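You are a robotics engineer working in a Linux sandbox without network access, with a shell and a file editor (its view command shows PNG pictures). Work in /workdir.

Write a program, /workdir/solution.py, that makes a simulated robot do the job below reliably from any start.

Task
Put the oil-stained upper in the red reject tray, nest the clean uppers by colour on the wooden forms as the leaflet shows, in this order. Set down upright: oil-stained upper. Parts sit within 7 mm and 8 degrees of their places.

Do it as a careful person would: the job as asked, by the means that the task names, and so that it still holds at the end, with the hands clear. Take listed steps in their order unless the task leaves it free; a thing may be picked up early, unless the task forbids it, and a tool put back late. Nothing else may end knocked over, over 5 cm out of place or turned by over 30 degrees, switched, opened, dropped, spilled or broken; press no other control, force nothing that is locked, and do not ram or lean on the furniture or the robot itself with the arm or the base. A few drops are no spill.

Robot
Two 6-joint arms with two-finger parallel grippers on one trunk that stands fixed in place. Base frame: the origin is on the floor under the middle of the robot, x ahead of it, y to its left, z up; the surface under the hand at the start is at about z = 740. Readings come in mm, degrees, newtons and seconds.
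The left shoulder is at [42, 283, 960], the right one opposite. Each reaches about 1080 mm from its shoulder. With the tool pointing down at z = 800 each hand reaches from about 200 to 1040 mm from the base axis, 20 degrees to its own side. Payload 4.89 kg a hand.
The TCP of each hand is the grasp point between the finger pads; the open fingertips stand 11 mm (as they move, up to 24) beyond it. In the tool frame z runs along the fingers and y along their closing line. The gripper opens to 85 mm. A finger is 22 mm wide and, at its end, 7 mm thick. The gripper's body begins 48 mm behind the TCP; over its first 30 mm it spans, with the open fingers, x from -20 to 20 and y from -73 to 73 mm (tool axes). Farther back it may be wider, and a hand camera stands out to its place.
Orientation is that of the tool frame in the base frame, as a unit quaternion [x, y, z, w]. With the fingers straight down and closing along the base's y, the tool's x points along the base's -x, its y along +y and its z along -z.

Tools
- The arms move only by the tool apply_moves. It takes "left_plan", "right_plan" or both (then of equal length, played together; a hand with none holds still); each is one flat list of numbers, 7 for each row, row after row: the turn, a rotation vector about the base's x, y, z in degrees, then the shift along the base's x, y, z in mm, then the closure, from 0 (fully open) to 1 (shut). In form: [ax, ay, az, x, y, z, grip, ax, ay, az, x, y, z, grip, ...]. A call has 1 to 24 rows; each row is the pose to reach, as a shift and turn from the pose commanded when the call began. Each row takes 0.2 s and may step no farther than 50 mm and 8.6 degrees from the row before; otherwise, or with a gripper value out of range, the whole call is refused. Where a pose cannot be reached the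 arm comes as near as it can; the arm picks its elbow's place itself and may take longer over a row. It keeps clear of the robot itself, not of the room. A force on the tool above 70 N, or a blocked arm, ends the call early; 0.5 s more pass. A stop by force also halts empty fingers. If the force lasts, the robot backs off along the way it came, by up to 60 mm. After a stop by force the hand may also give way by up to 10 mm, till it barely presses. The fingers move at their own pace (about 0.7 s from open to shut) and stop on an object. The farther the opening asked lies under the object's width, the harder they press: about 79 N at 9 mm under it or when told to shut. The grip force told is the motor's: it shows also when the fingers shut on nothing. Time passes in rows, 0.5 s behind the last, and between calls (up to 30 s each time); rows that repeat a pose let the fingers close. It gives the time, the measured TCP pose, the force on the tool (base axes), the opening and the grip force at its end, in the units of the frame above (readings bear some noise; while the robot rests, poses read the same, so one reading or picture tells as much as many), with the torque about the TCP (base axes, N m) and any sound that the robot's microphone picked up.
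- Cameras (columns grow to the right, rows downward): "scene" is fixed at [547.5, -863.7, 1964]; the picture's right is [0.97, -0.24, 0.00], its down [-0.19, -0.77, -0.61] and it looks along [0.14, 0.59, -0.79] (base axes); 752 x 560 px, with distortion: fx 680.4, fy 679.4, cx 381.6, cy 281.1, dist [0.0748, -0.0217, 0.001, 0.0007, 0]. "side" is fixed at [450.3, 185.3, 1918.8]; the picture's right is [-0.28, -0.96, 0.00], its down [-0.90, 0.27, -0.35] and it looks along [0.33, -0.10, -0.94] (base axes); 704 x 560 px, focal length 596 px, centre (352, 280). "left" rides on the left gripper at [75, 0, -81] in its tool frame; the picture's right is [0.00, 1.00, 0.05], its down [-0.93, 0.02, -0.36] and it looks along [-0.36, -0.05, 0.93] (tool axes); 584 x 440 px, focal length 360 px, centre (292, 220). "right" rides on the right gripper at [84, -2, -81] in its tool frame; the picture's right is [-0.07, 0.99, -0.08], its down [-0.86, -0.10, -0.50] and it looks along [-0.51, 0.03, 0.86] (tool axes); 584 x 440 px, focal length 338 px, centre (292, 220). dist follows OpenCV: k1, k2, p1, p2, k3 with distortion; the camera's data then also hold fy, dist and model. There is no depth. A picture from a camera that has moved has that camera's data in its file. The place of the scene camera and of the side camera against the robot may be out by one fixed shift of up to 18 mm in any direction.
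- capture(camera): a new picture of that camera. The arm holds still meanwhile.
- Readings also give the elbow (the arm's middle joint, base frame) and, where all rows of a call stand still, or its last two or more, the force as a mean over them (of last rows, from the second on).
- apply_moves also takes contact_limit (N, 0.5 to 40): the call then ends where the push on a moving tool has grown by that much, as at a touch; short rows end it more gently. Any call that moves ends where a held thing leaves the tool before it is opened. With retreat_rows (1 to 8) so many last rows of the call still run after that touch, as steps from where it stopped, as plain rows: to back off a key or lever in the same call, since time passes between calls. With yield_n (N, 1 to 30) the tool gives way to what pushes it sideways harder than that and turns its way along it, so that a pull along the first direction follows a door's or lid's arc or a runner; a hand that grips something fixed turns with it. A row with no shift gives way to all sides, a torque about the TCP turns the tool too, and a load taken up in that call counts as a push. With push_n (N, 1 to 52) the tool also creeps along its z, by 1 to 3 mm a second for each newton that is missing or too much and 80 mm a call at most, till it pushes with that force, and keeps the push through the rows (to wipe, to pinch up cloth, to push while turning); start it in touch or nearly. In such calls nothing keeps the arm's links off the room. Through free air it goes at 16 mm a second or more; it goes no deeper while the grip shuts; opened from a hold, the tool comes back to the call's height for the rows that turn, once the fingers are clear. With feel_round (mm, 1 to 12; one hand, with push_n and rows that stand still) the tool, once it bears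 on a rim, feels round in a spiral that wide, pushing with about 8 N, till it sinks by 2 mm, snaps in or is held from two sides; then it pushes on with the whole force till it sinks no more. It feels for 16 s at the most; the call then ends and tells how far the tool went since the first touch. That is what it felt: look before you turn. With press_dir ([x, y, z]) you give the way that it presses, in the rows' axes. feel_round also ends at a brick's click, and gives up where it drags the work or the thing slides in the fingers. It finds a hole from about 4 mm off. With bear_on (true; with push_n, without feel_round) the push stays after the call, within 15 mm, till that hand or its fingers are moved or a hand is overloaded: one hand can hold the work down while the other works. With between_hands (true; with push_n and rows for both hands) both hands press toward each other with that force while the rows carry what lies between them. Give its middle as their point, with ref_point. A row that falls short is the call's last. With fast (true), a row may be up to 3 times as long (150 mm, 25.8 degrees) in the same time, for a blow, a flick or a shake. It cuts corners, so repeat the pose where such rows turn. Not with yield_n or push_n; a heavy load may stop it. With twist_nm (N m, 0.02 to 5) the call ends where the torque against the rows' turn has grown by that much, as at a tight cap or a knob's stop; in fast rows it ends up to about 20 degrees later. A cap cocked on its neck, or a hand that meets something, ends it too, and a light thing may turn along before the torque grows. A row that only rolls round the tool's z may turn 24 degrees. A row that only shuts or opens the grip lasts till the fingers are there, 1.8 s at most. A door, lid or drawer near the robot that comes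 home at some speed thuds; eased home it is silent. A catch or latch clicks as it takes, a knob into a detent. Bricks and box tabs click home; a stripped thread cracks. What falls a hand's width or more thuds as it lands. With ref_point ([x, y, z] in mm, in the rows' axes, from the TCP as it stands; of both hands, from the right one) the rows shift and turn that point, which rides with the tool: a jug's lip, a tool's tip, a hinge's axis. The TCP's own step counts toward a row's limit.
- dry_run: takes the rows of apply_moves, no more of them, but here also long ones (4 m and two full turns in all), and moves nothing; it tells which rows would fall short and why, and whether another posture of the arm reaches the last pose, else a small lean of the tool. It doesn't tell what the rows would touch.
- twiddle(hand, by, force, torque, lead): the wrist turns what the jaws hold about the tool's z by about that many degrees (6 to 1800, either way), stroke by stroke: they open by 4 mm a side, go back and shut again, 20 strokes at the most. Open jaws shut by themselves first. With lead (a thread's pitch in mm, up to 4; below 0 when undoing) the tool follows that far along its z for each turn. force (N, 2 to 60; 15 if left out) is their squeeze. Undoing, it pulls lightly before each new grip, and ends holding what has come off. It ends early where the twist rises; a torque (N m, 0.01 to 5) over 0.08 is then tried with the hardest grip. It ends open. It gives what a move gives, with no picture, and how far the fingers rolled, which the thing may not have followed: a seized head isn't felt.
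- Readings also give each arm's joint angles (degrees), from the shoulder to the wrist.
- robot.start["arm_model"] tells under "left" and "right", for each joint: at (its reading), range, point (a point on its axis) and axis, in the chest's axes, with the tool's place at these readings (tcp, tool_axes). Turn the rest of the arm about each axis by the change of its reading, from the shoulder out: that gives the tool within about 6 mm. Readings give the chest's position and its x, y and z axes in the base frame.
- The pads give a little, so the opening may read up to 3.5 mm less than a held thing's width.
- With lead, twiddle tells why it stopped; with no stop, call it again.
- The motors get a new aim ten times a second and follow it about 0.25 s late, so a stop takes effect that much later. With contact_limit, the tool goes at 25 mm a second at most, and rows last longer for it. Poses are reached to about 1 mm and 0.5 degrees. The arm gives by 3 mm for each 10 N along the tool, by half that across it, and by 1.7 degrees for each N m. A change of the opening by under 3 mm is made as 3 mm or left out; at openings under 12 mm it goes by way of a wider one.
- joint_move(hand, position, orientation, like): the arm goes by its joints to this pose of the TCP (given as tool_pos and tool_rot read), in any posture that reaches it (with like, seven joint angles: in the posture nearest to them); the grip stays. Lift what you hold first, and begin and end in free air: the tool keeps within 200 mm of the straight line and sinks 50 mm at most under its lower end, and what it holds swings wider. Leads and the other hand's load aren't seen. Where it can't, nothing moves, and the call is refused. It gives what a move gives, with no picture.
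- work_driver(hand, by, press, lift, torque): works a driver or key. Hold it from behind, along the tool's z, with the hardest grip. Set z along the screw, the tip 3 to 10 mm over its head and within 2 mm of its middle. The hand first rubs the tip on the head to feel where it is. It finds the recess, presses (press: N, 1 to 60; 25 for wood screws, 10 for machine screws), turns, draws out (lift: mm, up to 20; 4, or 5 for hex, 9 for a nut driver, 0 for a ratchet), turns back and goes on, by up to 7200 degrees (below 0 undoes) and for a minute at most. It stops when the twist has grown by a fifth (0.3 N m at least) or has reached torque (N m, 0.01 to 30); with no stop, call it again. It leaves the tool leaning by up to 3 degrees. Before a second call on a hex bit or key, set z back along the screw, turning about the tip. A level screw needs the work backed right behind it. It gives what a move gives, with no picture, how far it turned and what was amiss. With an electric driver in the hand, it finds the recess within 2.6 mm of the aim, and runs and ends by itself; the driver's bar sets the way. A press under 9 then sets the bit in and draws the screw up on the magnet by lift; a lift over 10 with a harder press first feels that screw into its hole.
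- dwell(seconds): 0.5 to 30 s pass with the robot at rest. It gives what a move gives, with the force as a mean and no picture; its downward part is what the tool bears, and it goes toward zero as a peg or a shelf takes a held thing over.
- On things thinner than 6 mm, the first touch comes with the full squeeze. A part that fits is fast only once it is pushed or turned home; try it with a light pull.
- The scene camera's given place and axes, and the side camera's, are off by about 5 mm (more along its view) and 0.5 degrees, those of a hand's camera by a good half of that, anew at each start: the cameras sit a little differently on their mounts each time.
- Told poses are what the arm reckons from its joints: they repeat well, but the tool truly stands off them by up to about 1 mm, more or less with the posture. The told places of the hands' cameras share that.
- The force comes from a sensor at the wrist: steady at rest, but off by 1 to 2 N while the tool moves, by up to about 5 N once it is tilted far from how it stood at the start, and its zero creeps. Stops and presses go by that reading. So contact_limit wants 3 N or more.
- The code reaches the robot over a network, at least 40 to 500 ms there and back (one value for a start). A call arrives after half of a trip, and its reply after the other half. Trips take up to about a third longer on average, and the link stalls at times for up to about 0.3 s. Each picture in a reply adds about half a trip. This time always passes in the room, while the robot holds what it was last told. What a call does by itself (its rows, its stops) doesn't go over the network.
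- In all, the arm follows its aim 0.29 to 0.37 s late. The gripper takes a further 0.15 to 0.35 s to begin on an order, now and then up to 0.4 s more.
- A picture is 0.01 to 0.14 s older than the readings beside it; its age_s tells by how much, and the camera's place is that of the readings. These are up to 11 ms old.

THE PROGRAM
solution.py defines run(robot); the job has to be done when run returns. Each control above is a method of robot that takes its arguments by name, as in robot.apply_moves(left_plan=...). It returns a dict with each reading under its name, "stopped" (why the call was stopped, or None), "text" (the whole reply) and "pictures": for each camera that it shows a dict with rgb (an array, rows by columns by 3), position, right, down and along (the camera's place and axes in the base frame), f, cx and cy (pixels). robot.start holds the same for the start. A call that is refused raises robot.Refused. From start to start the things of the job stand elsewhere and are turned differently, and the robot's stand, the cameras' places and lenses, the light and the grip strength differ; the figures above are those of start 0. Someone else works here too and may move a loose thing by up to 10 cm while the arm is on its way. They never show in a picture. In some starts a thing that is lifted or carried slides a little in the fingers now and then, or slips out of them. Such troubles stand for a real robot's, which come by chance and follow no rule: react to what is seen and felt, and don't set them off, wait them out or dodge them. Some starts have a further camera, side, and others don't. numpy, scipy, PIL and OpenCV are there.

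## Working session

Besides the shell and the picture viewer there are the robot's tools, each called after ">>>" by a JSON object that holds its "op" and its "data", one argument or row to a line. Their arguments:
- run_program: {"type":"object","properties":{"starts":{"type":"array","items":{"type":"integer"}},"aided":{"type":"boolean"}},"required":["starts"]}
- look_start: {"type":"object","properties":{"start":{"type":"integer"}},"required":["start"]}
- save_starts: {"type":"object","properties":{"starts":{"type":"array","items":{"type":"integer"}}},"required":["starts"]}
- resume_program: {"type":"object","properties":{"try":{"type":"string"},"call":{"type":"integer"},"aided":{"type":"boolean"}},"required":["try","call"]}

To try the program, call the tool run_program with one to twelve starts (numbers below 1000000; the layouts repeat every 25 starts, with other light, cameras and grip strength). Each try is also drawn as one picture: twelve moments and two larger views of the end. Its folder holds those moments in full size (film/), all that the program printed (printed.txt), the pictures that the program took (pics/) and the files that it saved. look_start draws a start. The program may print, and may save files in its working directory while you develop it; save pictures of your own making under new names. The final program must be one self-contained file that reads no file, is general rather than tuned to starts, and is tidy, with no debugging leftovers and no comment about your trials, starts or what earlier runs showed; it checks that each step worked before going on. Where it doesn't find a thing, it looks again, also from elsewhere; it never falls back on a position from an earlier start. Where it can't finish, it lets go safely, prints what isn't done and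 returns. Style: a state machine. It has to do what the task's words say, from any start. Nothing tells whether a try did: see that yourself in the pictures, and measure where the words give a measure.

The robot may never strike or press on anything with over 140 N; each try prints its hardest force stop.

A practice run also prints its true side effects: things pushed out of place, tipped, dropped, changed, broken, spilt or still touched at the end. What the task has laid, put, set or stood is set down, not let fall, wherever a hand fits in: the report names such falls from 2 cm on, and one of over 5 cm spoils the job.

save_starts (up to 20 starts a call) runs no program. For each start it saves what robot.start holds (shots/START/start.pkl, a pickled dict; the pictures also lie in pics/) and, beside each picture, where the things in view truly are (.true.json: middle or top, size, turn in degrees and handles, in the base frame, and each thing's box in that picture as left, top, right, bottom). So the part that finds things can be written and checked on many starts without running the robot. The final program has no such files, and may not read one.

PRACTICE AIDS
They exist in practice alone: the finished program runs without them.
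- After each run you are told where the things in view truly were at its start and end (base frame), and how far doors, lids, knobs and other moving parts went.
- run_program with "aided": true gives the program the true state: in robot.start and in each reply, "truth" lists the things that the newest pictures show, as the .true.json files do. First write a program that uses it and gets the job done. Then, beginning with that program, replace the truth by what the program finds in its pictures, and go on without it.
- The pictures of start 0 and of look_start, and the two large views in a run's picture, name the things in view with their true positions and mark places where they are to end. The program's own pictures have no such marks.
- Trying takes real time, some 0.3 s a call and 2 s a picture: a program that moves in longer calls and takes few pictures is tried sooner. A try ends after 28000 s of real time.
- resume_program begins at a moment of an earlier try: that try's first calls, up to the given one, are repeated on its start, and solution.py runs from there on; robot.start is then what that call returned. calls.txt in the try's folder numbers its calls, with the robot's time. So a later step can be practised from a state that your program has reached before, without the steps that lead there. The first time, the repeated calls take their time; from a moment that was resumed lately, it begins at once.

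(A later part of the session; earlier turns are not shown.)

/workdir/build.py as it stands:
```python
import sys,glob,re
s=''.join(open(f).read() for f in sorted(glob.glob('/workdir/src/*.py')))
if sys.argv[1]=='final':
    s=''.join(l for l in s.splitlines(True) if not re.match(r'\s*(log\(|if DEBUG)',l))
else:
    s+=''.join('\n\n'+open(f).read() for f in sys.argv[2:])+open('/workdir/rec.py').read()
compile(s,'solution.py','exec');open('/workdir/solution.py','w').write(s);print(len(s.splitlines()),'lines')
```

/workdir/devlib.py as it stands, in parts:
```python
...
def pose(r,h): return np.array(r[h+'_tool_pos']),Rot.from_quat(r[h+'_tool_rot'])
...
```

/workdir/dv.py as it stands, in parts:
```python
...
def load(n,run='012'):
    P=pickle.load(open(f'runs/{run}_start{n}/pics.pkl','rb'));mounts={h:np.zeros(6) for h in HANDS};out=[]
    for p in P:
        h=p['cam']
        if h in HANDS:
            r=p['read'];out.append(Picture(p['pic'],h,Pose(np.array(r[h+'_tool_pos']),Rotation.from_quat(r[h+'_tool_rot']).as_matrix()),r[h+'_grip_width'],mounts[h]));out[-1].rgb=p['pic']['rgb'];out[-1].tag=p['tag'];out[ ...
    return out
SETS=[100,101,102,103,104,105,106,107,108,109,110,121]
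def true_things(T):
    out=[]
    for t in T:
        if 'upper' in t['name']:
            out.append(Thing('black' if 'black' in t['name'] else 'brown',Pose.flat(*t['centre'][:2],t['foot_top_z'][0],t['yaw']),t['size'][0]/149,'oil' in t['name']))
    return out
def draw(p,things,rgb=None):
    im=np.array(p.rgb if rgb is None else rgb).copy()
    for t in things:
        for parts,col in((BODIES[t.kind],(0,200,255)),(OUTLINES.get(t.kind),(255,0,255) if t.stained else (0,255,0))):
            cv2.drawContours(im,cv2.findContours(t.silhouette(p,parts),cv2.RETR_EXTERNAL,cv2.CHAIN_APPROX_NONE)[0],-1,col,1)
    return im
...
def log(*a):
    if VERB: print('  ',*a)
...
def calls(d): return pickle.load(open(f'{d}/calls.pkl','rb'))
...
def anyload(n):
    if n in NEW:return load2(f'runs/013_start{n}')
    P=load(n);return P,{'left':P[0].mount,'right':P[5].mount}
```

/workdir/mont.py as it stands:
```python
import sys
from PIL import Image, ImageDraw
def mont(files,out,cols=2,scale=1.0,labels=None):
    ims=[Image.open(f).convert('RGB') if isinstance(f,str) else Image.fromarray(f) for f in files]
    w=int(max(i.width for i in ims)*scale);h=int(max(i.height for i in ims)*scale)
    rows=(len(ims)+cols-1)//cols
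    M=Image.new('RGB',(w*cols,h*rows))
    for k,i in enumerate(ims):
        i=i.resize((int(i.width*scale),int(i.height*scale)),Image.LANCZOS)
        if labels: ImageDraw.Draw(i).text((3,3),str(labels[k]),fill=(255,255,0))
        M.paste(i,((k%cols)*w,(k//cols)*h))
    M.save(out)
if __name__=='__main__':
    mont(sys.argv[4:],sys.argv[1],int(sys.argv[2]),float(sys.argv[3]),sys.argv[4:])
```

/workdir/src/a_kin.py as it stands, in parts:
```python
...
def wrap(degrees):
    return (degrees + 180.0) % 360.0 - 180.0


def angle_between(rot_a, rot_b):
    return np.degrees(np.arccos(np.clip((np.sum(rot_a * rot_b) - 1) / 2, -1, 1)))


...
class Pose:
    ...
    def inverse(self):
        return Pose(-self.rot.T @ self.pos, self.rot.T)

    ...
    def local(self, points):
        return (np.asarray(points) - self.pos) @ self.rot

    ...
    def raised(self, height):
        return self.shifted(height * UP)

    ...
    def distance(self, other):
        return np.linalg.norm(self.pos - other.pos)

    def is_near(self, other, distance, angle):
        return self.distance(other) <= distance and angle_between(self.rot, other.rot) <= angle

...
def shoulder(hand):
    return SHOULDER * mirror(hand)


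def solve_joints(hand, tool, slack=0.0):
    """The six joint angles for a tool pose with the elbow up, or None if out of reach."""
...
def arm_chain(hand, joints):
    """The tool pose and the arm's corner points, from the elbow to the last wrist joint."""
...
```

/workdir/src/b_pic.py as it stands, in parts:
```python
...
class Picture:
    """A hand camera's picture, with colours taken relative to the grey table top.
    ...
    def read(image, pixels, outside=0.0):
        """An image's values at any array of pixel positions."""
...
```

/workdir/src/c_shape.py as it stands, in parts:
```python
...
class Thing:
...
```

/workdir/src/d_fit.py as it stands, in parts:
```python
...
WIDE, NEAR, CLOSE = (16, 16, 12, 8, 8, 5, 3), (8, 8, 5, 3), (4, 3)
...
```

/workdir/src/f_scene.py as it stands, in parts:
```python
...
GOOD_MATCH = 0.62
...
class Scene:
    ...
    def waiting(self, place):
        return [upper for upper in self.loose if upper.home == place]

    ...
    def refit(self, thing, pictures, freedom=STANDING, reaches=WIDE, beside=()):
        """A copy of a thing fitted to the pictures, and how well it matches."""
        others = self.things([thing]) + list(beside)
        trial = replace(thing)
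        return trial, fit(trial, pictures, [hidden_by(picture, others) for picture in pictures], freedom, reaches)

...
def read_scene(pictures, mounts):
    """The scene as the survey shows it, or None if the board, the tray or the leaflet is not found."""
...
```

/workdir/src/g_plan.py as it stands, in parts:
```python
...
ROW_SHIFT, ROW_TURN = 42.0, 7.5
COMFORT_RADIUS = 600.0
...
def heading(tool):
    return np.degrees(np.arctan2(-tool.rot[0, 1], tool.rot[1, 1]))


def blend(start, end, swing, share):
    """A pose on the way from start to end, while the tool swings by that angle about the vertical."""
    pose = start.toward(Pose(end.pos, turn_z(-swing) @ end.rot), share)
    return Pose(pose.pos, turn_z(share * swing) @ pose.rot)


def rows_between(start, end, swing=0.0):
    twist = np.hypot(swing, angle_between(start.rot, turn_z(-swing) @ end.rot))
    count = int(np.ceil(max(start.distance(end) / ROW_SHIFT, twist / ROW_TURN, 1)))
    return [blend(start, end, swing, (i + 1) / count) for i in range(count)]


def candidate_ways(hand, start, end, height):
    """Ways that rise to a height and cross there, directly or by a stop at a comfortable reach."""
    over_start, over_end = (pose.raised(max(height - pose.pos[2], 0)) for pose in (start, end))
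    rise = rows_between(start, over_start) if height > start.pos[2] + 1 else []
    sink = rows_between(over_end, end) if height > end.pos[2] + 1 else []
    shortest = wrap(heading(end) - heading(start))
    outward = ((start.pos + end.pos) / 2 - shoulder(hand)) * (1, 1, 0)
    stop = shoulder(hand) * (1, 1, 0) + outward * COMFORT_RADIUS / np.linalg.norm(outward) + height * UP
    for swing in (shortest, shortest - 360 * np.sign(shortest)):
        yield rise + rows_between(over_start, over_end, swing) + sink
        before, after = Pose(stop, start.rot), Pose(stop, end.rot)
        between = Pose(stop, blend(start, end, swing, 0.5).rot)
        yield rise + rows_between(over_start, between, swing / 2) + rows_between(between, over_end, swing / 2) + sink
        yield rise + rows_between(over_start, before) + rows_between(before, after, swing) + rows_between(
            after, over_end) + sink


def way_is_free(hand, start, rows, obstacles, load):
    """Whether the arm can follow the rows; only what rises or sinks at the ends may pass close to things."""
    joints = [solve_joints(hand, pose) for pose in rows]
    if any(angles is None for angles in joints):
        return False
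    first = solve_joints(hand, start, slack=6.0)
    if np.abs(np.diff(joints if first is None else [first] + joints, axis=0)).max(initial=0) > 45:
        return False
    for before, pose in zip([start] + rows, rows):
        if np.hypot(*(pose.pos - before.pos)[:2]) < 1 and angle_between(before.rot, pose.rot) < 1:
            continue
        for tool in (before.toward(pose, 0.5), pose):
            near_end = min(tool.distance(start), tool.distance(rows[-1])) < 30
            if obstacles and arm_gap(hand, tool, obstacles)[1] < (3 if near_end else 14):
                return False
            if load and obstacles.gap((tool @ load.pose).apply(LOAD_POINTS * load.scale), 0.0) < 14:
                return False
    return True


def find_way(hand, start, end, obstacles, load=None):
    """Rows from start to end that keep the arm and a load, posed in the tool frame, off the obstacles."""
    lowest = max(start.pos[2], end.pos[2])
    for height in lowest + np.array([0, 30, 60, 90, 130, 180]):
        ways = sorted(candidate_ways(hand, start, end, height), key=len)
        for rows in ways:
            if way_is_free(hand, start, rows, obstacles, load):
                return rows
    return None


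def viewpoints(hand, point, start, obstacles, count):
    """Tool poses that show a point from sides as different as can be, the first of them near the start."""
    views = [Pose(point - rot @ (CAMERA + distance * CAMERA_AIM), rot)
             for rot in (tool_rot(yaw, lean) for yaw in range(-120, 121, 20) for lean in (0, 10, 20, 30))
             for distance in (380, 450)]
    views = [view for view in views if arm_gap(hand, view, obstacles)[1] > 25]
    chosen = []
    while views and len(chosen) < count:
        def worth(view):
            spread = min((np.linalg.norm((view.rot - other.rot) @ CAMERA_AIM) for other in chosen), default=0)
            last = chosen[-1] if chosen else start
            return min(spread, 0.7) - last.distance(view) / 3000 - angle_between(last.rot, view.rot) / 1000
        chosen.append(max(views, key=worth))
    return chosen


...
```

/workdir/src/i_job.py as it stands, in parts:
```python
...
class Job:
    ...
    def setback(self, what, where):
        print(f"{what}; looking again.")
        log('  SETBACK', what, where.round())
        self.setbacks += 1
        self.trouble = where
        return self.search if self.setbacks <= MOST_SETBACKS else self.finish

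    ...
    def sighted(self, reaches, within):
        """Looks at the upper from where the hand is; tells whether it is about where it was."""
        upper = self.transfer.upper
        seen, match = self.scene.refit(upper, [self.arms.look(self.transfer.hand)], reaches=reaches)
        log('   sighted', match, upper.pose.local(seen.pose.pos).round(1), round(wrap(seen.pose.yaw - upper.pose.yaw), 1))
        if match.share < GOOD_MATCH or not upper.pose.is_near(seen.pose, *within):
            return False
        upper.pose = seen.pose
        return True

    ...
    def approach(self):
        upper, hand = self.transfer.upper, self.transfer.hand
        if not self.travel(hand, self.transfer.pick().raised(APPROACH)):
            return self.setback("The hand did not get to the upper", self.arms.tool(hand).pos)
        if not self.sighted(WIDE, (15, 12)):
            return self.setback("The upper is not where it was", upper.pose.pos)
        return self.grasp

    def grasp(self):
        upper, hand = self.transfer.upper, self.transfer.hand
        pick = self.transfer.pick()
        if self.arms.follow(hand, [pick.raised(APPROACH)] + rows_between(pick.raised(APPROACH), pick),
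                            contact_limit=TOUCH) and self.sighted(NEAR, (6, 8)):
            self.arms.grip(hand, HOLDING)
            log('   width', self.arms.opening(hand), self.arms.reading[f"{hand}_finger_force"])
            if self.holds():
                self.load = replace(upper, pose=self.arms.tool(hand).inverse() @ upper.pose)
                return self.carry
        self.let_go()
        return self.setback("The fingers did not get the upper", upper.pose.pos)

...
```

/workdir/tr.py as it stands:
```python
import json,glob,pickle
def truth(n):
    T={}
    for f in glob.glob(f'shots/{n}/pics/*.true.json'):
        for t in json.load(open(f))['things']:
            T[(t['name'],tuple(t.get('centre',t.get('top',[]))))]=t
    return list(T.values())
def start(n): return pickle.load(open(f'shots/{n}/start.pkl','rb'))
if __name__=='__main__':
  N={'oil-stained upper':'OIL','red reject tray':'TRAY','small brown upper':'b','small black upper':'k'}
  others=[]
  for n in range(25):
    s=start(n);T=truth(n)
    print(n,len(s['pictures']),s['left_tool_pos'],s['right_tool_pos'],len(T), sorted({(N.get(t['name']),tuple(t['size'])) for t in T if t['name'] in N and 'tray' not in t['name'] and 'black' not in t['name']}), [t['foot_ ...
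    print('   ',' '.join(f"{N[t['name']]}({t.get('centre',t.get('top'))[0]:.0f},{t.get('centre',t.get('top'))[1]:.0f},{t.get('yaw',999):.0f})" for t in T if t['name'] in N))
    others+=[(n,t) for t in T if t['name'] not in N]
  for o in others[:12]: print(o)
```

```bash
cd /workdir && grep -v -E "^(cand|score|refresh|black|brown)" runs/014_start0/log.txt | head -75; tail -2 runs/014_start0/log.txt; cat runs/014_start0/printed.txt | head -5; ls runs/014_start0
```

```text
   0.0 #0 survey
board Match(share=0.8828828828828829, points=666) [0.88, 0.88, 0.88]
stains [0.  0.  0.  0.  0.  0.1]
  49.4 #30 choose
   plan tray [1052. -220.  742.] -168 0 right 180 45 -> tray [ 883. -441.  746.] -170
  49.4 #30 approach
   no way right [ 460. -171. 1159.] [1088. -212.  871.]
  SETBACK The hand did not get to the upper [ 460. -171. 1159.]
  49.4 #30 search
  72.2 #36 choose
   plan tray [1052. -220.  742.] -168 0 right 180 45 -> tray [ 883. -441.  746.] -170
  72.2 #36 approach
   sighted Match(share=0.99, points=100) [-1.9 -0.1  0. ] 0.9
  79.0 #38 grasp
   sighted Match(share=0.9797979797979798, points=99) [ 9.  -2.2  0. ] -2.6
  SETBACK The fingers did not get the upper [1054. -220.  742.]
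  85.4 #42 search
  96.7 #48 choose
   plan tray [1052. -220.  742.] -168 0 right 180 45 -> tray [ 883. -441.  746.] -170
  96.7 #48 approach
   sighted Match(share=0.98989898989899, points=99) [-0.5  0.8  0. ] 1.3
 101.1 #50 grasp
   sighted Match(share=0.9795918367346939, points=98) [ 5.9 -2.4  0. ] -3.2
  SETBACK The fingers did not get the upper [1052. -220.  742.]
 107.5 #54 search
 116.7 #60 choose
   plan tray [1051. -220.  742.] -168 0 right 180 45 -> tray [ 883. -441.  746.] -170
 116.7 #60 approach
   sighted Match(share=0.98989898989899, points=99) [-0.7  0.7  0. ] 1.2
 121.2 #62 grasp
   sighted Match(share=0.9897959183673469, points=98) [ 5.4 -2.5  0. ] -3.3
   width 49.3 78.6
 127.2 #65 carry
   in hand Match(share=0.9864864864864865, points=74) 49.3 [-0.3 -0.2  3.5] [ 1.  -4.3  1.9]
 130.7 #68 set_down
   touch [-0.1  0.3  0. ] [-0.5, -0.3, 1.4] 49.3
 137.5 #71 verify
 143.6 #75 choose
   plan black [616. 322. 742.] -176 0 left 180 -15 -> black [859. -10. 753.] 15
 143.6 #75 approach
   sighted Match(share=0.9925925925925926, points=135) [0.1 0.2 0. ] -0.0
 152.6 #78 grasp
   sighted Match(share=1.0, points=118) [ 0.6 -0.2  0. ] 0.1
   width 48.7 79.0
 158.8 #81 carry
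   in hand Match(share=0.8780487804878049, points=82) 48.7 [-0.6  0.6 -0.1] [-0.1 -0.8 -0.1]
 166.8 #85 set_down
   touch [ 0.6  0.8 -0.5] [0.6, 0.3, 0.3] 48.7
   press [ 1.5 -0.3 -0.4] [3.6, -3.1, 25.4] 48.7
 180.3 #89 verify
 184.7 #91 choose
   plan brown [844. 219. 742.] -178 0 left 180 0 -> brown [829. 101. 753.] 15
 184.7 #91 approach
   sighted Match(share=0.8611111111111112, points=144) [-0.3  0.2  0. ] -0.2
 190.6 #93 grasp
   sighted Match(share=0.8527131782945736, points=129) [ 0.2 -0.2  0. ] -0.1
   width 48.4 78.6
 196.6 #96 carry
   in hand Match(share=0.8958333333333334, points=96) 48.4 [0.7 0.3 0.1] [0.2 0.5 0.3]
 205.3 #100 set_down
   touch [ 0.5 -1.  -0.2] [-0.3, -0.8, 0.3] 48.4
   press [ 2.  -0.5 -0.5] [-0.6, -4.1, 26.9] 48.4
 219.4 #104 verify
 223.0 #106 choose
   plan black [ 708. -302.  742.] 170 0 right 165 0 -> black [859. -10. 765.] 15
 223.0 #106 approach
   no way left [ 841.  122. 1077.] [ 400.  640. 1120.]
  SETBACK The hand did not get to the upper [ 400. -640. 1120.]
 223.0 #106 search
   no way left [ 841.  122. 1077.] [ 400.  640. 1120.]
   no way left [ 841.  122. 1077.] [ 400.  640. 1120.]
   no way left [ 841.  122. 1077.] [ 400.  640. 1120.]
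 223.0 #106 choose
   plan black [ 708. -302.  742.] 170 0 right 165 0 -> black [859. -10. 765.] 15
 223.0 #106 approach
   no way left [ 841.  122. 1077.] [ 400.  640. 1120.]
real 196 s, cpu 40 s, calls 107, pictures 40
The hand did not get to the upper; looking again.
The fingers did not get the upper; looking again.
The fingers did not get the upper; looking again.
The hand did not get to the upper; looking again.
The hand did not get to the upper; looking again.
calls.txt
film
film.png
log.txt
pics
printed.txt
rec.pkl
solution.py
```

View /workdir/runs/014_start0/film.png

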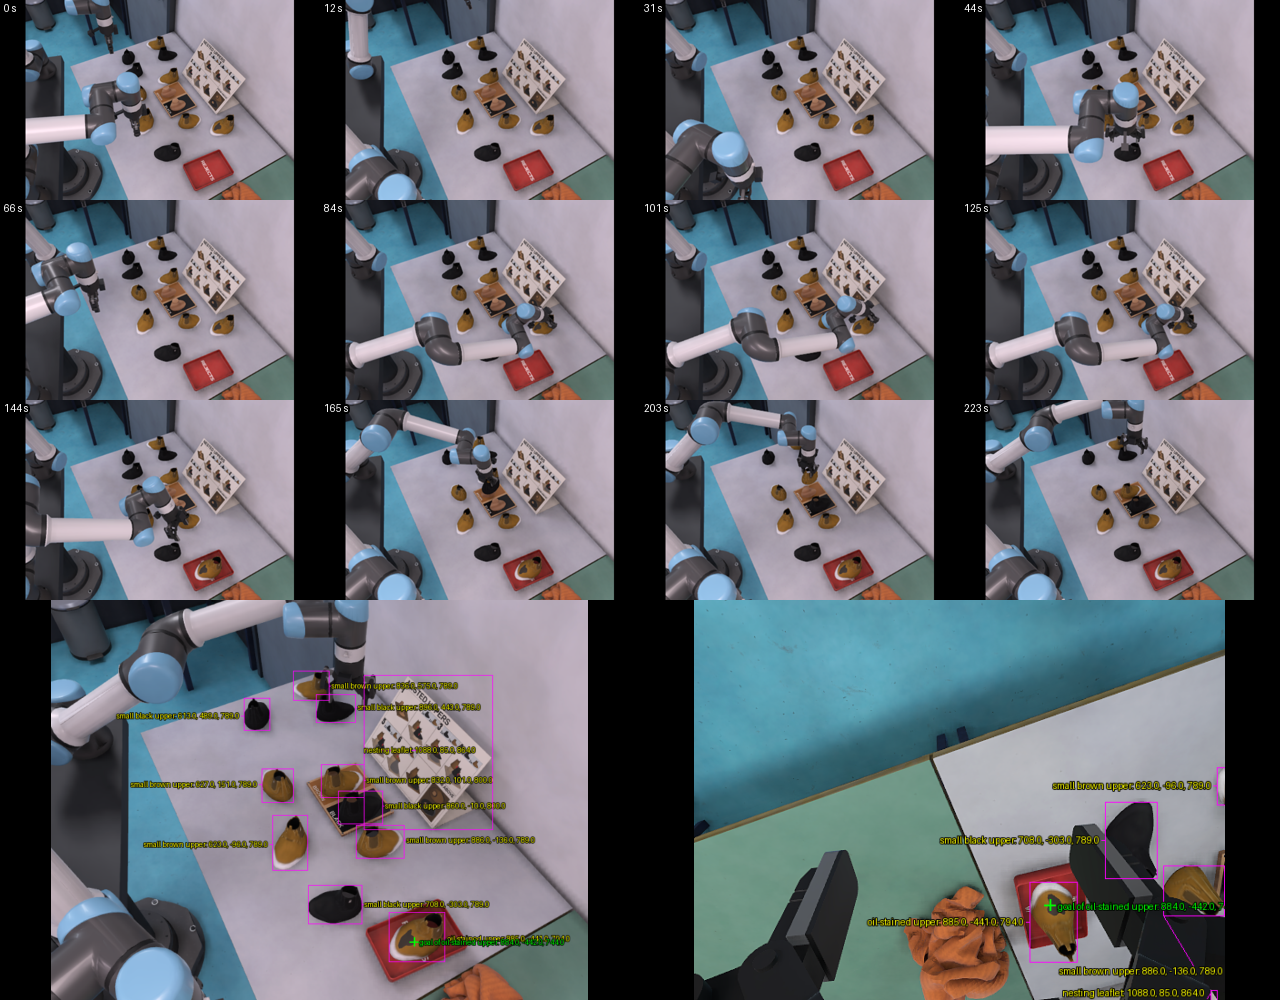

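```bash
cd /workdir && cat >> dv.py <<'E'
def _un(x):
    if isinstance(x,tuple) and x and isinstance(x[0],str) and x[0]=='Pose': return Pose(x[1],x[2])
    if isinstance(x,tuple) and x and isinstance(x[0],str) and x[0]=='Thing': return Thing(x[1],_un(x[2]),x[3],x[4])
    if isinstance(x,list): return [_un(v) for v in x]
    if isinstance(x,dict): return {k:_un(v) for k,v in x.items()}
    return x
def fmt(p): return '%s %s' % (p.pos.round(1), Rotation.from_matrix(p.rot).as_rotvec(degrees=True).round(1))
class Run:
    def __init__(s,name):
        s.d=name if os.path.isdir(str(name)) else sorted(glob.glob(f'/workdir/runs/*_start{name}'))[-1]
        r=pickle.load(open(s.d+'/rec.pkl','rb'));s.calls=r['calls'];s.jpg=r['jpg'];s.snaps=r['snaps']
    def snap(s,i):
        x=_un(s.snaps[i])
        if x['scene']: S=Scene(0);vars(S).update(x['scene']);x['scene']=S
        return x
    def reading(s,n):
        while 'left_tool_pos' not in s.calls[n][2]: n-=1
        return s.calls[n][2]
    def tool(s,n,h):
        rd=s.reading(n);return Pose(np.array(rd[h+'_tool_pos']),Rotation.from_quat(rd[h+'_tool_rot']).as_matrix())
    def pic(s,n,mounts=None):
        mounts=mounts or s.snaps[0]['mounts'];name,kw,r=s.calls[n];h=kw['camera'];data=dict(r['pictures'][h]);data['rgb']=cv2.imdecode(s.jpg[n],1)[...,::-1].copy()
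        p=Picture(data,h,s.tool(n,h),s.reading(n)[h+'_grip_width'],mounts[h]);p.rgb=data['rgb'];p.n=n;p.truth=r.get('truth');return p
    def pics(s,a,b,mounts=None): return [s.pic(n,mounts) for n in s.jpg if a<=n<=b]
E
cat > w.py <<'E'
from dv import *
F=(30,30,30,30,30,30,0.1)
def go(P,S,n):
    T=true_things(tr.truth(n%25))
    for u in [u for u in S.loose if u.stained]+[u for u in S.loose if u.home=='brown'][:1]:
        t=min(T,key=lambda t:t.pose.distance(u.pose))
        v,m=S.refit(u,P,F,NEAR);print(n,u.home,'%.2f %d'%(m.share,m.points),fmt(t.pose.inverse()@v.pose),'%.3f'%(v.scale/t.scale))
for n in (0,121):
    R=Run(n);S=R.snap(0)['scene'];k=[x['n'] for x in R.snaps if x['state']=='carry'][0]
    go(R.pics(0,k-1),S,n)
for n in SETS[:8]:
    P,M=anyload(n);S=read_scene(P,M);go(P,S,n)
R=Run(0);S=R.snap(0)['scene'];u=S.waiting('tray')
mont([draw(p,u) for p in R.pics(59,76)],'/tmp/a.png',3,0.8)
E
python w.py
```

```text
0 tray 0.91 1692 [-3.5 -1.1  2.7] [ 0.2  1.4 -3.8] 0.993
0 brown 0.99 445 [-0.2 -1.2  1.8] [-0.1  0.5 -0.3] 0.996
121 tray 0.92 574 [-2.5  0.  -0.4] [-0.6  0.9 -1.9] 1.002
121 brown 0.98 536 [-1.1 -1.8 -0.7] [-0.6  0.1  0.5] 1.003
100 tray 0.94 236 [-4.4  0.3  0.4] [-1.3  1.1 -2.6] 0.984
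100 brown 0.96 412 [-2.   0.1  0.1] [-0.1  0.5  0.8] 0.990
101 tray 0.94 206 [-4.3 -0.7 -0.4] [-0.1  1.1 -4.5] 1.003
101 brown 0.98 426 [-1.9 -1.   0.5] [ 0.3  0.1 -0.8] 0.997
102 tray 0.96 274 [-3.4 -0.7 -0.5] [-2.9  0.2 -2.8] 0.999
102 brown 0.98 422 [-0.3 -1.9 -1.6] [0.2 0.3 0.2] 0.999
103 tray 0.86 192 [-2.9 -0.3  2.3] [-0.  -0.1 -3. ] 1.001
103 brown 0.98 364 [-0.3 -1.1  2. ] [ 0.1 -0.1 -0.1] 1.002
104 tray 0.90 298 [-3.5 -0.9  1.5] [-0.4  1.2 -3.6] 0.997
104 brown 0.99 371 [ 0.7 -0.6  1.6] [ 0.2  0.3 -0.3] 1.003
105 tray 0.82 212 [-2.7 -1.3 -1.2] [ 0.3  1.1 -4.3] 1.004
105 brown 0.98 497 [-0.9 -0.4  1.8] [-0.4 -0.1 -0.2] 0.999
106 tray 0.92 334 [-1.9  1.   0.9] [-1.1  0.8 -2.7] 1.000
106 brown 0.97 463 [-0.1  0.4  0.8] [-0.8  0.   0. ] 1.001
107 tray 0.95 354 [-3.3  0.3  0.9] [-0.3  0.7 -4.1] 1.006
107 brown 0.99 514 [-0.2 -0.4  1.1] [-0.2 -0.1 -0.1] 1.001
```

View /tmp/a.png

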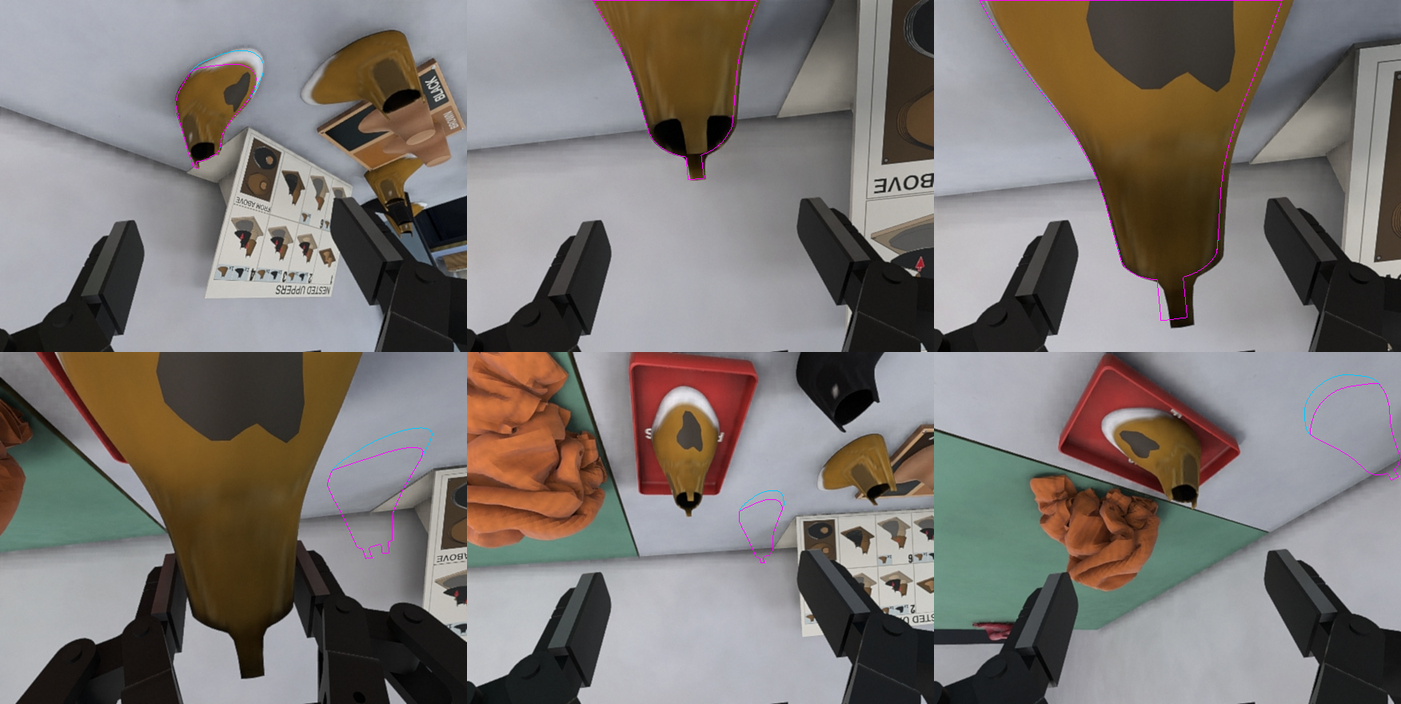

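```bash
cd /workdir && cat > ed.py <<'E'
def sub(f,a,b):
    f='/workdir/src/'+f;s=open(f).read();assert s.count(a)==1,(f,a,s.count(a));open(f,'w').write(s.replace(a,b))
def between(f,a,b,new):
    f='/workdir/src/'+f;s=open(f).read();assert s.count(a)==1,(f,a,s.count(a));i=s.index(a);j=len(s) if b is None else s.index(b,i+1);open(f,'w').write(s[:i]+new+s[j:])
E
python - <<'E'
from ed import *
between('g_plan.py','def candidate_ways','def way_is_free','''def straight_ways(hand, start, end):
    shortest = wrap(heading(end) - heading(start))
    return [rows_between(start, end, swing) for swing in (shortest, shortest - 360 * np.sign(shortest))]


def bent_ways(hand, start, end):
    """Ways by a stop at a comfortable reach, turning all along or at the stop."""
    middle = (start.pos + end.pos) / 2
    outward = (middle - shoulder(hand)) * (1, 1, 0)
    stop = middle + outward * (COMFORT_RADIUS / np.linalg.norm(outward) - 1)
    shortest = wrap(heading(end) - heading(start))
    for swing in (shortest, shortest - 360 * np.sign(shortest)):
        before, between, after = (Pose(stop, blend(start, end, swing, share).rot) for share in (0, 0.5, 1))
        yield rows_between(start, between, swing / 2) + rows_between(between, end, swing / 2)
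        yield rows_between(start, before) + rows_between(before, after, swing) + rows_between(after, end)


def jointwise_ways(hand, start, end):
    ends = [solve_joints(hand, pose, slack=6.0) for pose in (start, end)]
    if ends[0] is not None and ends[1] is not None:
        coarse = [arm_chain(hand, joints)[0] for joints in np.linspace(*ends, 9)]
        pace = max(max(a.distance(b) / ROW_SHIFT, angle_between(a.rot, b.rot) / ROW_TURN)
                   for a, b in zip(coarse, coarse[1:]))
        yield [arm_chain(hand, joints)[0] for joints in np.linspace(*ends, int(8 * pace) + 2)[1:]]


''')
between('g_plan.py','    lowest = max(start.pos[2]','def viewpoints','''    for ways in (straight_ways, bent_ways, jointwise_ways) if load else (straight_ways, jointwise_ways, bent_ways):
        for height in min(start.pos[2], end.pos[2]) + np.array([0, 30, 60, 90, 120, 150, 190, 240]):
            over_start, over_end = (pose.raised(max(height - pose.pos[2], 0)) for pose in (start, end))
            rise = rows_between(start, over_start) if height > start.pos[2] + 1 else []
            sink = rows_between(over_end, end) if height > end.pos[2] else []
            for rows in ways(hand, over_start, over_end):
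                if way_is_free(hand, start, rise + rows + sink, obstacles, load):
                    return rise + rows + sink
    return None


''')
sub('i_job.py','''self.sighted(NEAR, (6, 8)):''','''self.sighted(NEAR, (12, 10)):''')
sub('i_job.py','''        if match.share < GOOD_MATCH or not upper.pose.is_near(seen.pose, *within):
            return False
        upper.pose = seen.pose
        return True''','''        return seen.pose if match.share > GOOD_MATCH and upper.pose.is_near(seen.pose, *within) else None''')
sub('i_job.py','''        if not self.sighted(WIDE, (15, 12)):
            return self.setback("The upper is not where it was", upper.pose.pos)
''','''        seen = self.sighted(WIDE, (10, 8))
        if not seen:
            return self.setback("The upper is not where it was", upper.pose.pos)
        upper.pose = seen
''')
sub('i_job.py','''        print(f"{what}; looking again.")
''','')
E
python build.py dev
```

```text
1385 lines
```

>>> {"op": "run_program", "data": {
  "starts": [25,121,109,126],
  "aided": true
}}

```text
start 25: the program ran to its end; ended at 505 s after 222 calls; force stops 0; side effects: none; picture: runs/015_start25/film.png
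truly, at the start (base frame, mm): oil-stained upper middle [1049.0, -221.0, 791.0], turned -165.0 degrees; red reject tray top [884.0, -442.0, 744.0], turned 100.0 degrees; small brown upper middle [623.0, -96.0, 789.0], turned -127.0 degrees; small brown upper middle [844.0, 218.0, 789.0], turned -178.0 degrees; small brown upper middle [886.0, -136.0, 789.0], turned 8.0 degrees; small brown upper middle [627.0, 151.0, 789.0], turned 103.0 degrees; small brown upper middle [836.0, 575.0, 789.0], turned 148.0 degrees; small black upper middle [896.0, 442.0, 789.0], turned 7.0 degrees; small black upper middle [613.0, 489.0, 789.0], turned 74.0 degrees; small black upper middle [616.0, 321.0, 789.0], turned -176.0 degrees; small black upper middle [707.0, -303.0, 789.0], turned 170.0 degrees
truly, at the end (base frame, mm): oil-stained upper middle [872.0, -444.0, 794.0], turned -164.0 degrees; red reject tray top [884.0, -442.0, 744.0], turned 100.0 degrees; small brown upper middle [830.0, 100.0, 824.0], turned 15.0 degrees; small brown upper middle [832.0, 101.0, 800.0], turned 16.0 degrees; small brown upper middle [829.0, 99.0, 847.0], turned 14.0 degrees; small brown upper middle [831.0, 100.0, 812.0], turned 15.0 degrees; small brown upper middle [830.0, 99.0, 836.0], turned 14.0 degrees; small black upper middle [860.0, -13.0, 836.0], turned 14.0 degrees; small black upper middle [859.0, -13.0, 824.0], turned 15.0 degrees; small black upper middle [861.0, -11.0, 800.0], turned 17.0 degrees; small black upper middle [860.0, -12.0, 812.0], turned 16.0 degrees
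truly, parts that move: light switch rocker turns from -7 (shut) to 7 (open) degrees: 7 at the start, 7 to 7 on the way, 7 at the end
{'tray': 1, 'black': 4, 'brown': 5}

start 121: the program ran to its end; ended at 425 s after 194 calls; force stops 0; side effects: none; picture: runs/015_start121/film.png
truly, at the start (base frame, mm): oil-stained upper middle [571.0, -55.0, 800.0], turned -18.0 degrees; red reject tray top [572.0, -456.0, 753.0], turned 70.0 degrees; small brown upper middle [664.0, 99.0, 799.0], turned 34.0 degrees; small brown upper middle [956.0, 194.0, 799.0], turned -17.0 degrees; small brown upper middle [810.0, -198.0, 799.0], turned -2.0 degrees; small brown upper middle [1101.0, 296.0, 799.0], turned 169.0 degrees; small brown upper middle [1093.0, 439.0, 799.0], turned -98.0 degrees; small black upper middle [833.0, -383.0, 799.0], turned -26.0 degrees; small black upper middle [849.0, 469.0, 799.0], turned -92.0 degrees; small black upper middle [716.0, 233.0, 799.0], turned -9.0 degrees; small black upper middle [635.0, -289.0, 799.0], turned -6.0 degrees; red reject tray middle [572.0, -456.0, 763.0], turned -110.0 degrees
truly, at the end (base frame, mm): oil-stained upper middle [569.0, -456.0, 804.0], turned 164.0 degrees; red reject tray top [572.0, -456.0, 753.0], turned 70.0 degrees; small brown upper middle [870.0, 39.0, 811.0], turned -14.0 degrees; small brown upper middle [868.0, 39.0, 835.0], turned -15.0 degrees; small brown upper middle [869.0, 38.0, 824.0], turned -15.0 degrees; small brown upper middle [867.0, 39.0, 859.0], turned -14.0 degrees; small brown upper middle [867.0, 39.0, 847.0], turned -15.0 degrees; small black upper middle [841.0, -77.0, 811.0], turned -13.0 degrees; small black upper middle [838.0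, -78.0, 847.0], turned -15.0 degrees; small black upper middle [839.0, -78.0, 823.0], turned -13.0 degrees; small black upper middle [838.0, -78.0, 835.0], turned -14.0 degrees; orange t-shirt middle [618.0, -683.0, 792.0], its own corners (two of the hem, then the upper outer ends) [[633.0, -590.0, 752.0], [634.0, -698.0, 750.0], [512.0, -574.0, 761.0], [693.0, -631.0, 750.0]], the middle of its top edge [561.0, -783.0, 753.0], 12% lying open; red reject tray middle [572.0, -456.0, 763.0], turned -110.0 degrees
truly, parts that move: light switch rocker turns from -7 (shut) to 7 (open) degrees: 7 at the start, 7 to 7 on the way, 7 at the end
{'tray': 1, 'black': 4, 'brown': 5}

start 109: the program ran to its end; ended at 371 s after 178 calls; force stops 0; side effects: none; picture: runs/015_start109/film.png
truly, at the start (base frame, mm): oil-stained upper middle [560.0, -274.0, 782.0], turned -32.0 degrees; red reject tray top [706.0, -459.0, 735.0], turned 99.0 degrees; small brown upper middle [550.0, 144.0, 781.0], turned 20.0 degrees; small brown upper middle [908.0, -288.0, 781.0], turned -4.0 degrees; small brown upper middle [820.0, -153.0, 781.0], turned -134.0 degrees; small brown upper middle [981.0, 383.0, 781.0], turned 1.0 degrees; small brown upper middle [974.0, 508.0, 781.0], turned 11.0 degrees; small black upper middle [540.0, 561.0, 781.0], turned -168.0 degrees; small black upper middle [746.0, 210.0, 781.0], turned -16.0 degrees; small black upper middle [556.0, 335.0, 781.0], turned 95.0 degrees; small black upper middle [493.0, -12.0, 781.0], turned -48.0 degrees; red reject tray middle [706.0, -459.0, 746.0], turned -81.0 degrees
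truly, at the end (base frame, mm): oil-stained upper middle [710.0, -458.0, 785.0], turned 13.0 degrees; red reject tray top [706.0, -459.0, 735.0], turned 99.0 degrees; small brown upper middle [782.0, 97.0, 792.0], turned 0.0 degrees; small brown upper middle [780.0, 96.0, 817.0], turned -2.0 degrees; small brown upper middle [781.0, 97.0, 805.0], turned -1.0 degrees; small brown upper middle [780.0, 96.0, 829.0], turned -3.0 degrees; small brown upper middle [779.0, 95.0, 841.0], turned -4.0 degrees; small black upper middle [778.0, -21.0, 828.0], turned -1.0 degrees; small black upper middle [778.0, -21.0, 816.0], turned -2.0 degrees; small black upper middle [780.0, -21.0, 805.0], turned -1.0 degrees; small black upper middle [780.0, -20.0, 792.0], turned 0.0 degrees
truly, parts that move: light switch rocker turns from -7 (shut) to 7 (open) degrees: 7 at the start, 7 to 7 on the way, 7 at the end
{'tray': 1, 'black': 4, 'brown': 5}

start 126: the program ran to its end; ended at 416 s after 193 calls; force stops 0; side effects: none; picture: runs/015_start126/film.png
truly, at the start (base frame, mm): oil-stained upper middle [1032.0, -338.0, 788.0], turned 18.0 degrees; red reject tray top [844.0, -514.0, 741.0], turned 95.0 degrees; small brown upper middle [791.0, -317.0, 790.0], turned 168.0 degrees; small brown upper middle [874.0, 220.0, 790.0], turned 15.0 degrees; small brown upper middle [928.0, -219.0, 790.0], turned 13.0 degrees; small brown upper middle [850.0, 338.0, 790.0], turned -2.0 degrees; small brown upper middle [578.0, -201.0, 790.0], turned 76.0 degrees; small black upper middle [891.0, 465.0, 790.0], turned 155.0 degrees; small black upper middle [625.0, 410.0, 790.0], turned -150.0 degrees; small black upper middle [572.0, 233.0,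 790.0], turned -26.0 degrees; small black upper middle [581.0, 21.0, 790.0], turned -80.0 degrees; red reject tray middle [844.0, -514.0, 752.0], turned -85.0 degrees
truly, at the end (base frame, mm): oil-stained upper middle [846.0, -515.0, 792.0], turned 8.0 degrees; red reject tray top [844.0, -514.0, 741.0], turned 95.0 degrees; small brown upper middle [840.0, 45.0, 839.0], turned 11.0 degrees; small brown upper middle [843.0, 47.0, 802.0], turned 14.0 degrees; small brown upper middle [840.0, 44.0, 851.0], turned 11.0 degrees; small brown upper middle [840.0, 45.0, 826.0], turned 12.0 degrees; small brown upper middle [841.0, 46.0, 814.0], turned 13.0 degrees; small black upper middle [864.0, -77.0, 839.0], turned 11.0 degrees; small black upper middle [865.0, -76.0, 826.0], turned 12.0 degrees; small black upper middle [866.0, -75.0, 814.0], turned 13.0 degrees; small black upper middle [867.0, -74.0, 802.0], turned 14.0 degrees
truly, parts that move: light switch rocker turns from -7 (shut) to 7 (open) degrees: 7 at the start, 7 to 7 on the way, 7 at the end
{'tray': 1, 'black': 4, 'brown': 5}
```

```bash
cd /workdir; cat > ev.py <<'E'
from dv import *
import sys
def truths(R,a=0,b=10**9):
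    return [(n,c[2]['truth']) for n,c in enumerate(R.calls) if a<=n<=b and c[0] in('capture','start') and c[2].get('truth')]
if __name__=='__main__':
  for d in sorted(glob.glob(f'runs/{sys.argv[1]}*')):
    R=Run(d);L=open(d+'/log.txt').read();S=R.snap(-1)['scene']
    print(d[5:],L.splitlines()[-1],'| setbacks:',[l.split('SETBACK ')[1].split('[')[0].strip() for l in L.splitlines() if 'SETBACK' in l])
    for c,f in S.forms.items():
        for n,T in truths(R)[::-1]:
            U=[t for t in T if 'upper' in t['name'] and np.hypot(*(f.pose.pos-t['centre'])[:2])<40]
            if U: print('   ',c,n,' | '.join('%s y%d t%s h%.0f'%(f.pose.local(t['centre']).round().astype(int),wrap(t['yaw']-f.pose.yaw),t['tilt'],t['foot_top_z'][1]-t['foot_top_z'][0]-t['size'][2]) for t in sorted(U,key=lambda t:t['centre'][2])));break
E
python ev.py 015; grep -v -E "^(cand|score|refresh|black|brown)|#[0-9]+ (choose|approach|grasp|carry|set_down|verify)" runs/015_start25/log.txt | sed 's/Match(share=\(....\)[0-9]*, points=/(\1 /' | head -90
```

```text
015_start109 real 381 s, cpu 22 s, calls 179, pictures 55 | setbacks: []
    black 177 [ 2  1 48] y0 t0 h-1 | [ 2  0 61] y0 t1 h3 | [ 0  0 72] y-1 t4 h9 | [ 0  0 84] y0 t6 h15
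    brown 177 [ 3  0 48] y0 t0 h-1 | [ 2  0 61] y0 t1 h3 | [ 1 -1 73] y-1 t3 h7 | [ 1 -1 85] y-2 t5 h13 | [ 0 -2 97] y-3 t7 h18
015_start121 real 420 s, cpu 27 s, calls 195, pictures 58 | setbacks: []
    black 193 [ 1  1 50] y0 t0 h1 | [-1 -1 62] y0 t2 h7 | [-2 -1 74] y0 t5 h13 | [-2 -1 86] y-1 t7 h18
    brown 193 [ 1  1 50] y0 t0 h1 | [ 0 -1 63] y-1 t1 h3 | [-1  0 74] y-1 t3 h8 | [-2  0 86] y-1 t5 h14 | [-2  0 98] y0 t8 h21
015_start126 real 416 s, cpu 24 s, calls 194, pictures 58 | setbacks: []
    black 192 [ 1  2 51] y2 t0 h1 | [ 0  1 63] y1 t2 h7 | [-1  0 75] y0 t5 h13 | [-2 -1 88] y0 t7 h20
    brown 192 [ 3  2 51] y2 t0 h1 | [ 1  1 63] y1 t2 h7 | [-1  0 75] y0 t5 h13 | [-1  0 88] y0 t7 h20 | [ -1  -1 100] y0 t9 h25
015_start25 real 482 s, cpu 31 s, calls 223, pictures 69 | setbacks: ['The upper is not where it was', 'An upper slipped out of the fingers', 'An upper slipped out of the fingers']
    black 221 [ 2  1 48] y2 t0 h0 | [ 1  0 60] y1 t1 h3 | [ 0 -1 72] y0 t3 h9 | [ 1 -1 84] y0 t4 h11
    brown 221 [ 3  1 48] y1 t0 h0 | [ 2  1 60] y0 t1 h3 | [ 1  1 72] y0 t3 h7 | [ 0  0 84] y0 t4 h12 | [-1  0 95] y0 t7 h18
   0.0 #0 survey
board (0.87 620) [0.87, 0.87, 0.87]
stains [0.  0.  0.  0.  0.  0.1]
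   plan tray [1053. -223.  740.] -168 0 right 180 45 -> tray [ 881. -443.  744.] -170
   sighted (0.96 108) [-4.9 -1.2  0. ] -0.3
   sighted (0.93 92) [ 6.  -1.2  0. ] -2.0
   width 47.6 77.0
   in hand Match(share=0.9, points=70) 46.3 [ 4.5 -1.6  2.8] [ 0.1 -4.9 -2. ]
   touch [1.1 1.  2.2] [1.1, 0.0, 0.7] 46.3
   plan black [616. 320. 740.] -176 0 left 180 -15 -> black [859. -12. 752.] 15
   sighted (0.04 137) [ 5.6  5.6 -0. ] 12.7
  SETBACK The upper is not where it was [616. 320. 740.]
  97.8 #48 search
   plan black [538. 281. 740.] -177 0 left 180 -15 -> black [859. -12. 752.] 15
   sighted (0.98 142) [ 0. -0.  0.] -0.3
   sighted Match(share=1.0, points=124) [ 0.6 -0.1  0. ] 0.1
   width 49.7 77.8
   in hand (0.68 90) 49.7 [ 0.5 -0.4  0.8] [ 0.2 -0.6 -0.8]
   touch [ 1.  -0.4 -0.4] [0.0, 0.7, 1.5] 49.7
   press [ 2.  -0.9 -0.4] [-2.1, 4.0, 31.9] 49.7
   plan brown [845. 217. 740.] -178 0 left 180 0 -> brown [830.  99. 752.] 15
   sighted (0.85 151) [ 0.2 -0.5  0. ] -0.2
   sighted (0.83 111) [ 0.3 -0.1  0. ] 0.1
   width 49.1 78.1
   in hand (0.93 78) 49.1 [ 0.9 -0.4  0.4] [ 0.   0.6 -0.1]
   touch [ 0.4  0.5 -0.2] [0.2, -0.2, 2.0] 49.1
   press [ 0.9  0.2 -0.4] [-8.0, 8.9, 30.4] 49.1
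   plan black [ 708. -304.  740.] 170 0 right 165 0 -> black [859. -12. 764.] 15
   sighted (0.98 151) [0.4 0.  0. ] 0.4
   sighted (0.94 140) [ 0.3 -0.3  0. ] 0.2
   width 49.7 78.4
   in hand (0.71 111) 49.7 [ 0.9 -1.1  1.6] [ 0.4 -0.2 -1. ]
   touch [ 0.3 -0.8  0.5] [-1.1, -0.2, 1.8] 49.7
   press [0.9 0.4 0.4] [-4.5, -1.5, 27.4] 49.7
   plan brown [628. 149. 740.] 103 0 left 180 0 -> brown [830.  99. 764.] 15
   sighted (0.99 151) [0.9 0.  0. ] -0.2
   sighted Match(share=1.0, points=111) [0.4 0.4 0. ] 0.1
   width 49.1 77.9
   in hand (0.95 80) 49.1 [1.2 0.1 1.1] [-0.1  0.6  0.4]
   touch [-0.  -0.7  0.7] [0.2, -0.2, 1.2] 49.1
   press [ 0.1 -0.6  0.6] [-8.1, 3.4, 30.3] 49.1
   plan black [614. 488. 740.] 74 0 left 180 -15 -> black [859. -12. 776.] 15
   sighted (0.97 141) [0.9 0.5 0. ] -0.1
   sighted (0.99 124) [0.7 0.2 0. ] 0.0
   width 49.7 77.9
   in hand (0.64 88) 49.7 [ 0.8 -0.1  1.5] [ 0.2 -0.3 -0.2]
   touch [-0.3 -0.1  1.9] [0.1, 0.4, 1.2] 49.7
   press [-0.1 -0.2  1.2] [-5.5, 5.7, 30.2] 49.7
   plan brown [624. -97. 740.] -126 0 left 180 0 -> brown [830.  99. 776.] 15
   sighted (0.99 151) [-0.9 -0.5  0. ] -0.6
   sighted Match(share=1.0, points=111) [ 0.3 -0.3  0. ] -0.1
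   width 48.9 77.4
   #136 stopped: stopped in row 7 (left hand): the held thing left the tool; the commanded pose is now the measured one
  SETBACK An upper slipped out of the fingers [631. -66. 878.]
 313.1 #138 search
   plan brown [ 539. -161.  740.] -140 0 left 180 0 -> brown [830.  99. 776.] 15
   sighted (0.98 150) [-0.2  0.1  0. ] -0.7
   sighted Match(share=1.0, points=111) [-0.1 -0.3  0. ] 0.1
   width 49.1 77.4
   in hand (0.92 76) 49.1 [0.9 0.6 0.8] [-0.3  0.6 -0.2]
   touch [-0.5 -0.1  8.8] [0.3, 0.2, 0.8] 47.3
   press [1.2 0.4 5.3] [-4.5, 2.2, 29.9] 47.6
   plan black [897. 440. 740.] 8 0 left 165 -15 -> black [859. -12. 788.] 15
   sighted (0.98 139) [0.  1.4 0. ] -0.4
   sighted Match(share=1.0, points=121) [ 0.6 -0.2  0. ] 0.2
   width 49.9 77.8
   in hand (0.77 84) 49.9 [0.1 0.3 1. ] [-0.  -0.5 -0.4]
   touch [ 0.4 -0.2  5.2] [1.2, 0.7, 0.7] 49.9
   press [ 0.8 -1.4  1.5] [-2.7, 0.8, 29.3] 49.9
   plan brown [838. 574. 740.] 148 0 left 180 0 -> brown [830.  99. 788.] 15
   sighted (0.99 152) [0.6 0.2 0. ] -0.0
   sighted (0.99 111) [ 0.4 -0.   0. ] -0.0
   width 49.1 77.9
   #183 stopped: stopped in row 7 (left hand): the held thing left the tool; the commanded pose is now the measured one
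  SETBACK An upper slipped out of the fingers [834. 495. 856.]
 421.6 #185 search
   plan brown [852. 530. 740.] 129 0 left 180 0 -> brown [830.  99. 788.] 15
   sighted (0.99 151) [0.4 0.4 0. ] -0.2
   sighted Match(share=1.0, points=111) [ 0.5 -0.1  0. ] -0.0
   width 49.1 77.1
   in hand (0.94 79) 49.1 [1.5 0.5 0.8] [-0.1  0.4  0.1]
   touch [-0.3  0.   4.9] [-0.2, -0.5, 0.5] 49.1
   press [-0.2 -0.7  2.2] [-9.6, 3.6, 24.7] 49.1
   plan brown [ 885. -138.  740.] 8 0 right 165 -15 -> brown [830.  99. 800.] 15
   sighted (0.98 158) [-0.4  0.5  0. ] -0.1
   sighted (0.99 133) [-0.5  0.   0. ] -0.0
   width 49.1 78.4
   in hand (0.85 98) 49.1 [-0.5 -0.1 -0.1] [-0.1 -0.   0.1]
   touch [ 0.4 -0.1  5.7] [0.8, -0.4, 1.9] 49.1
   press [ 0.9 -0.2  5.3] [1.2, -2.7, 29.7] 49.1
```

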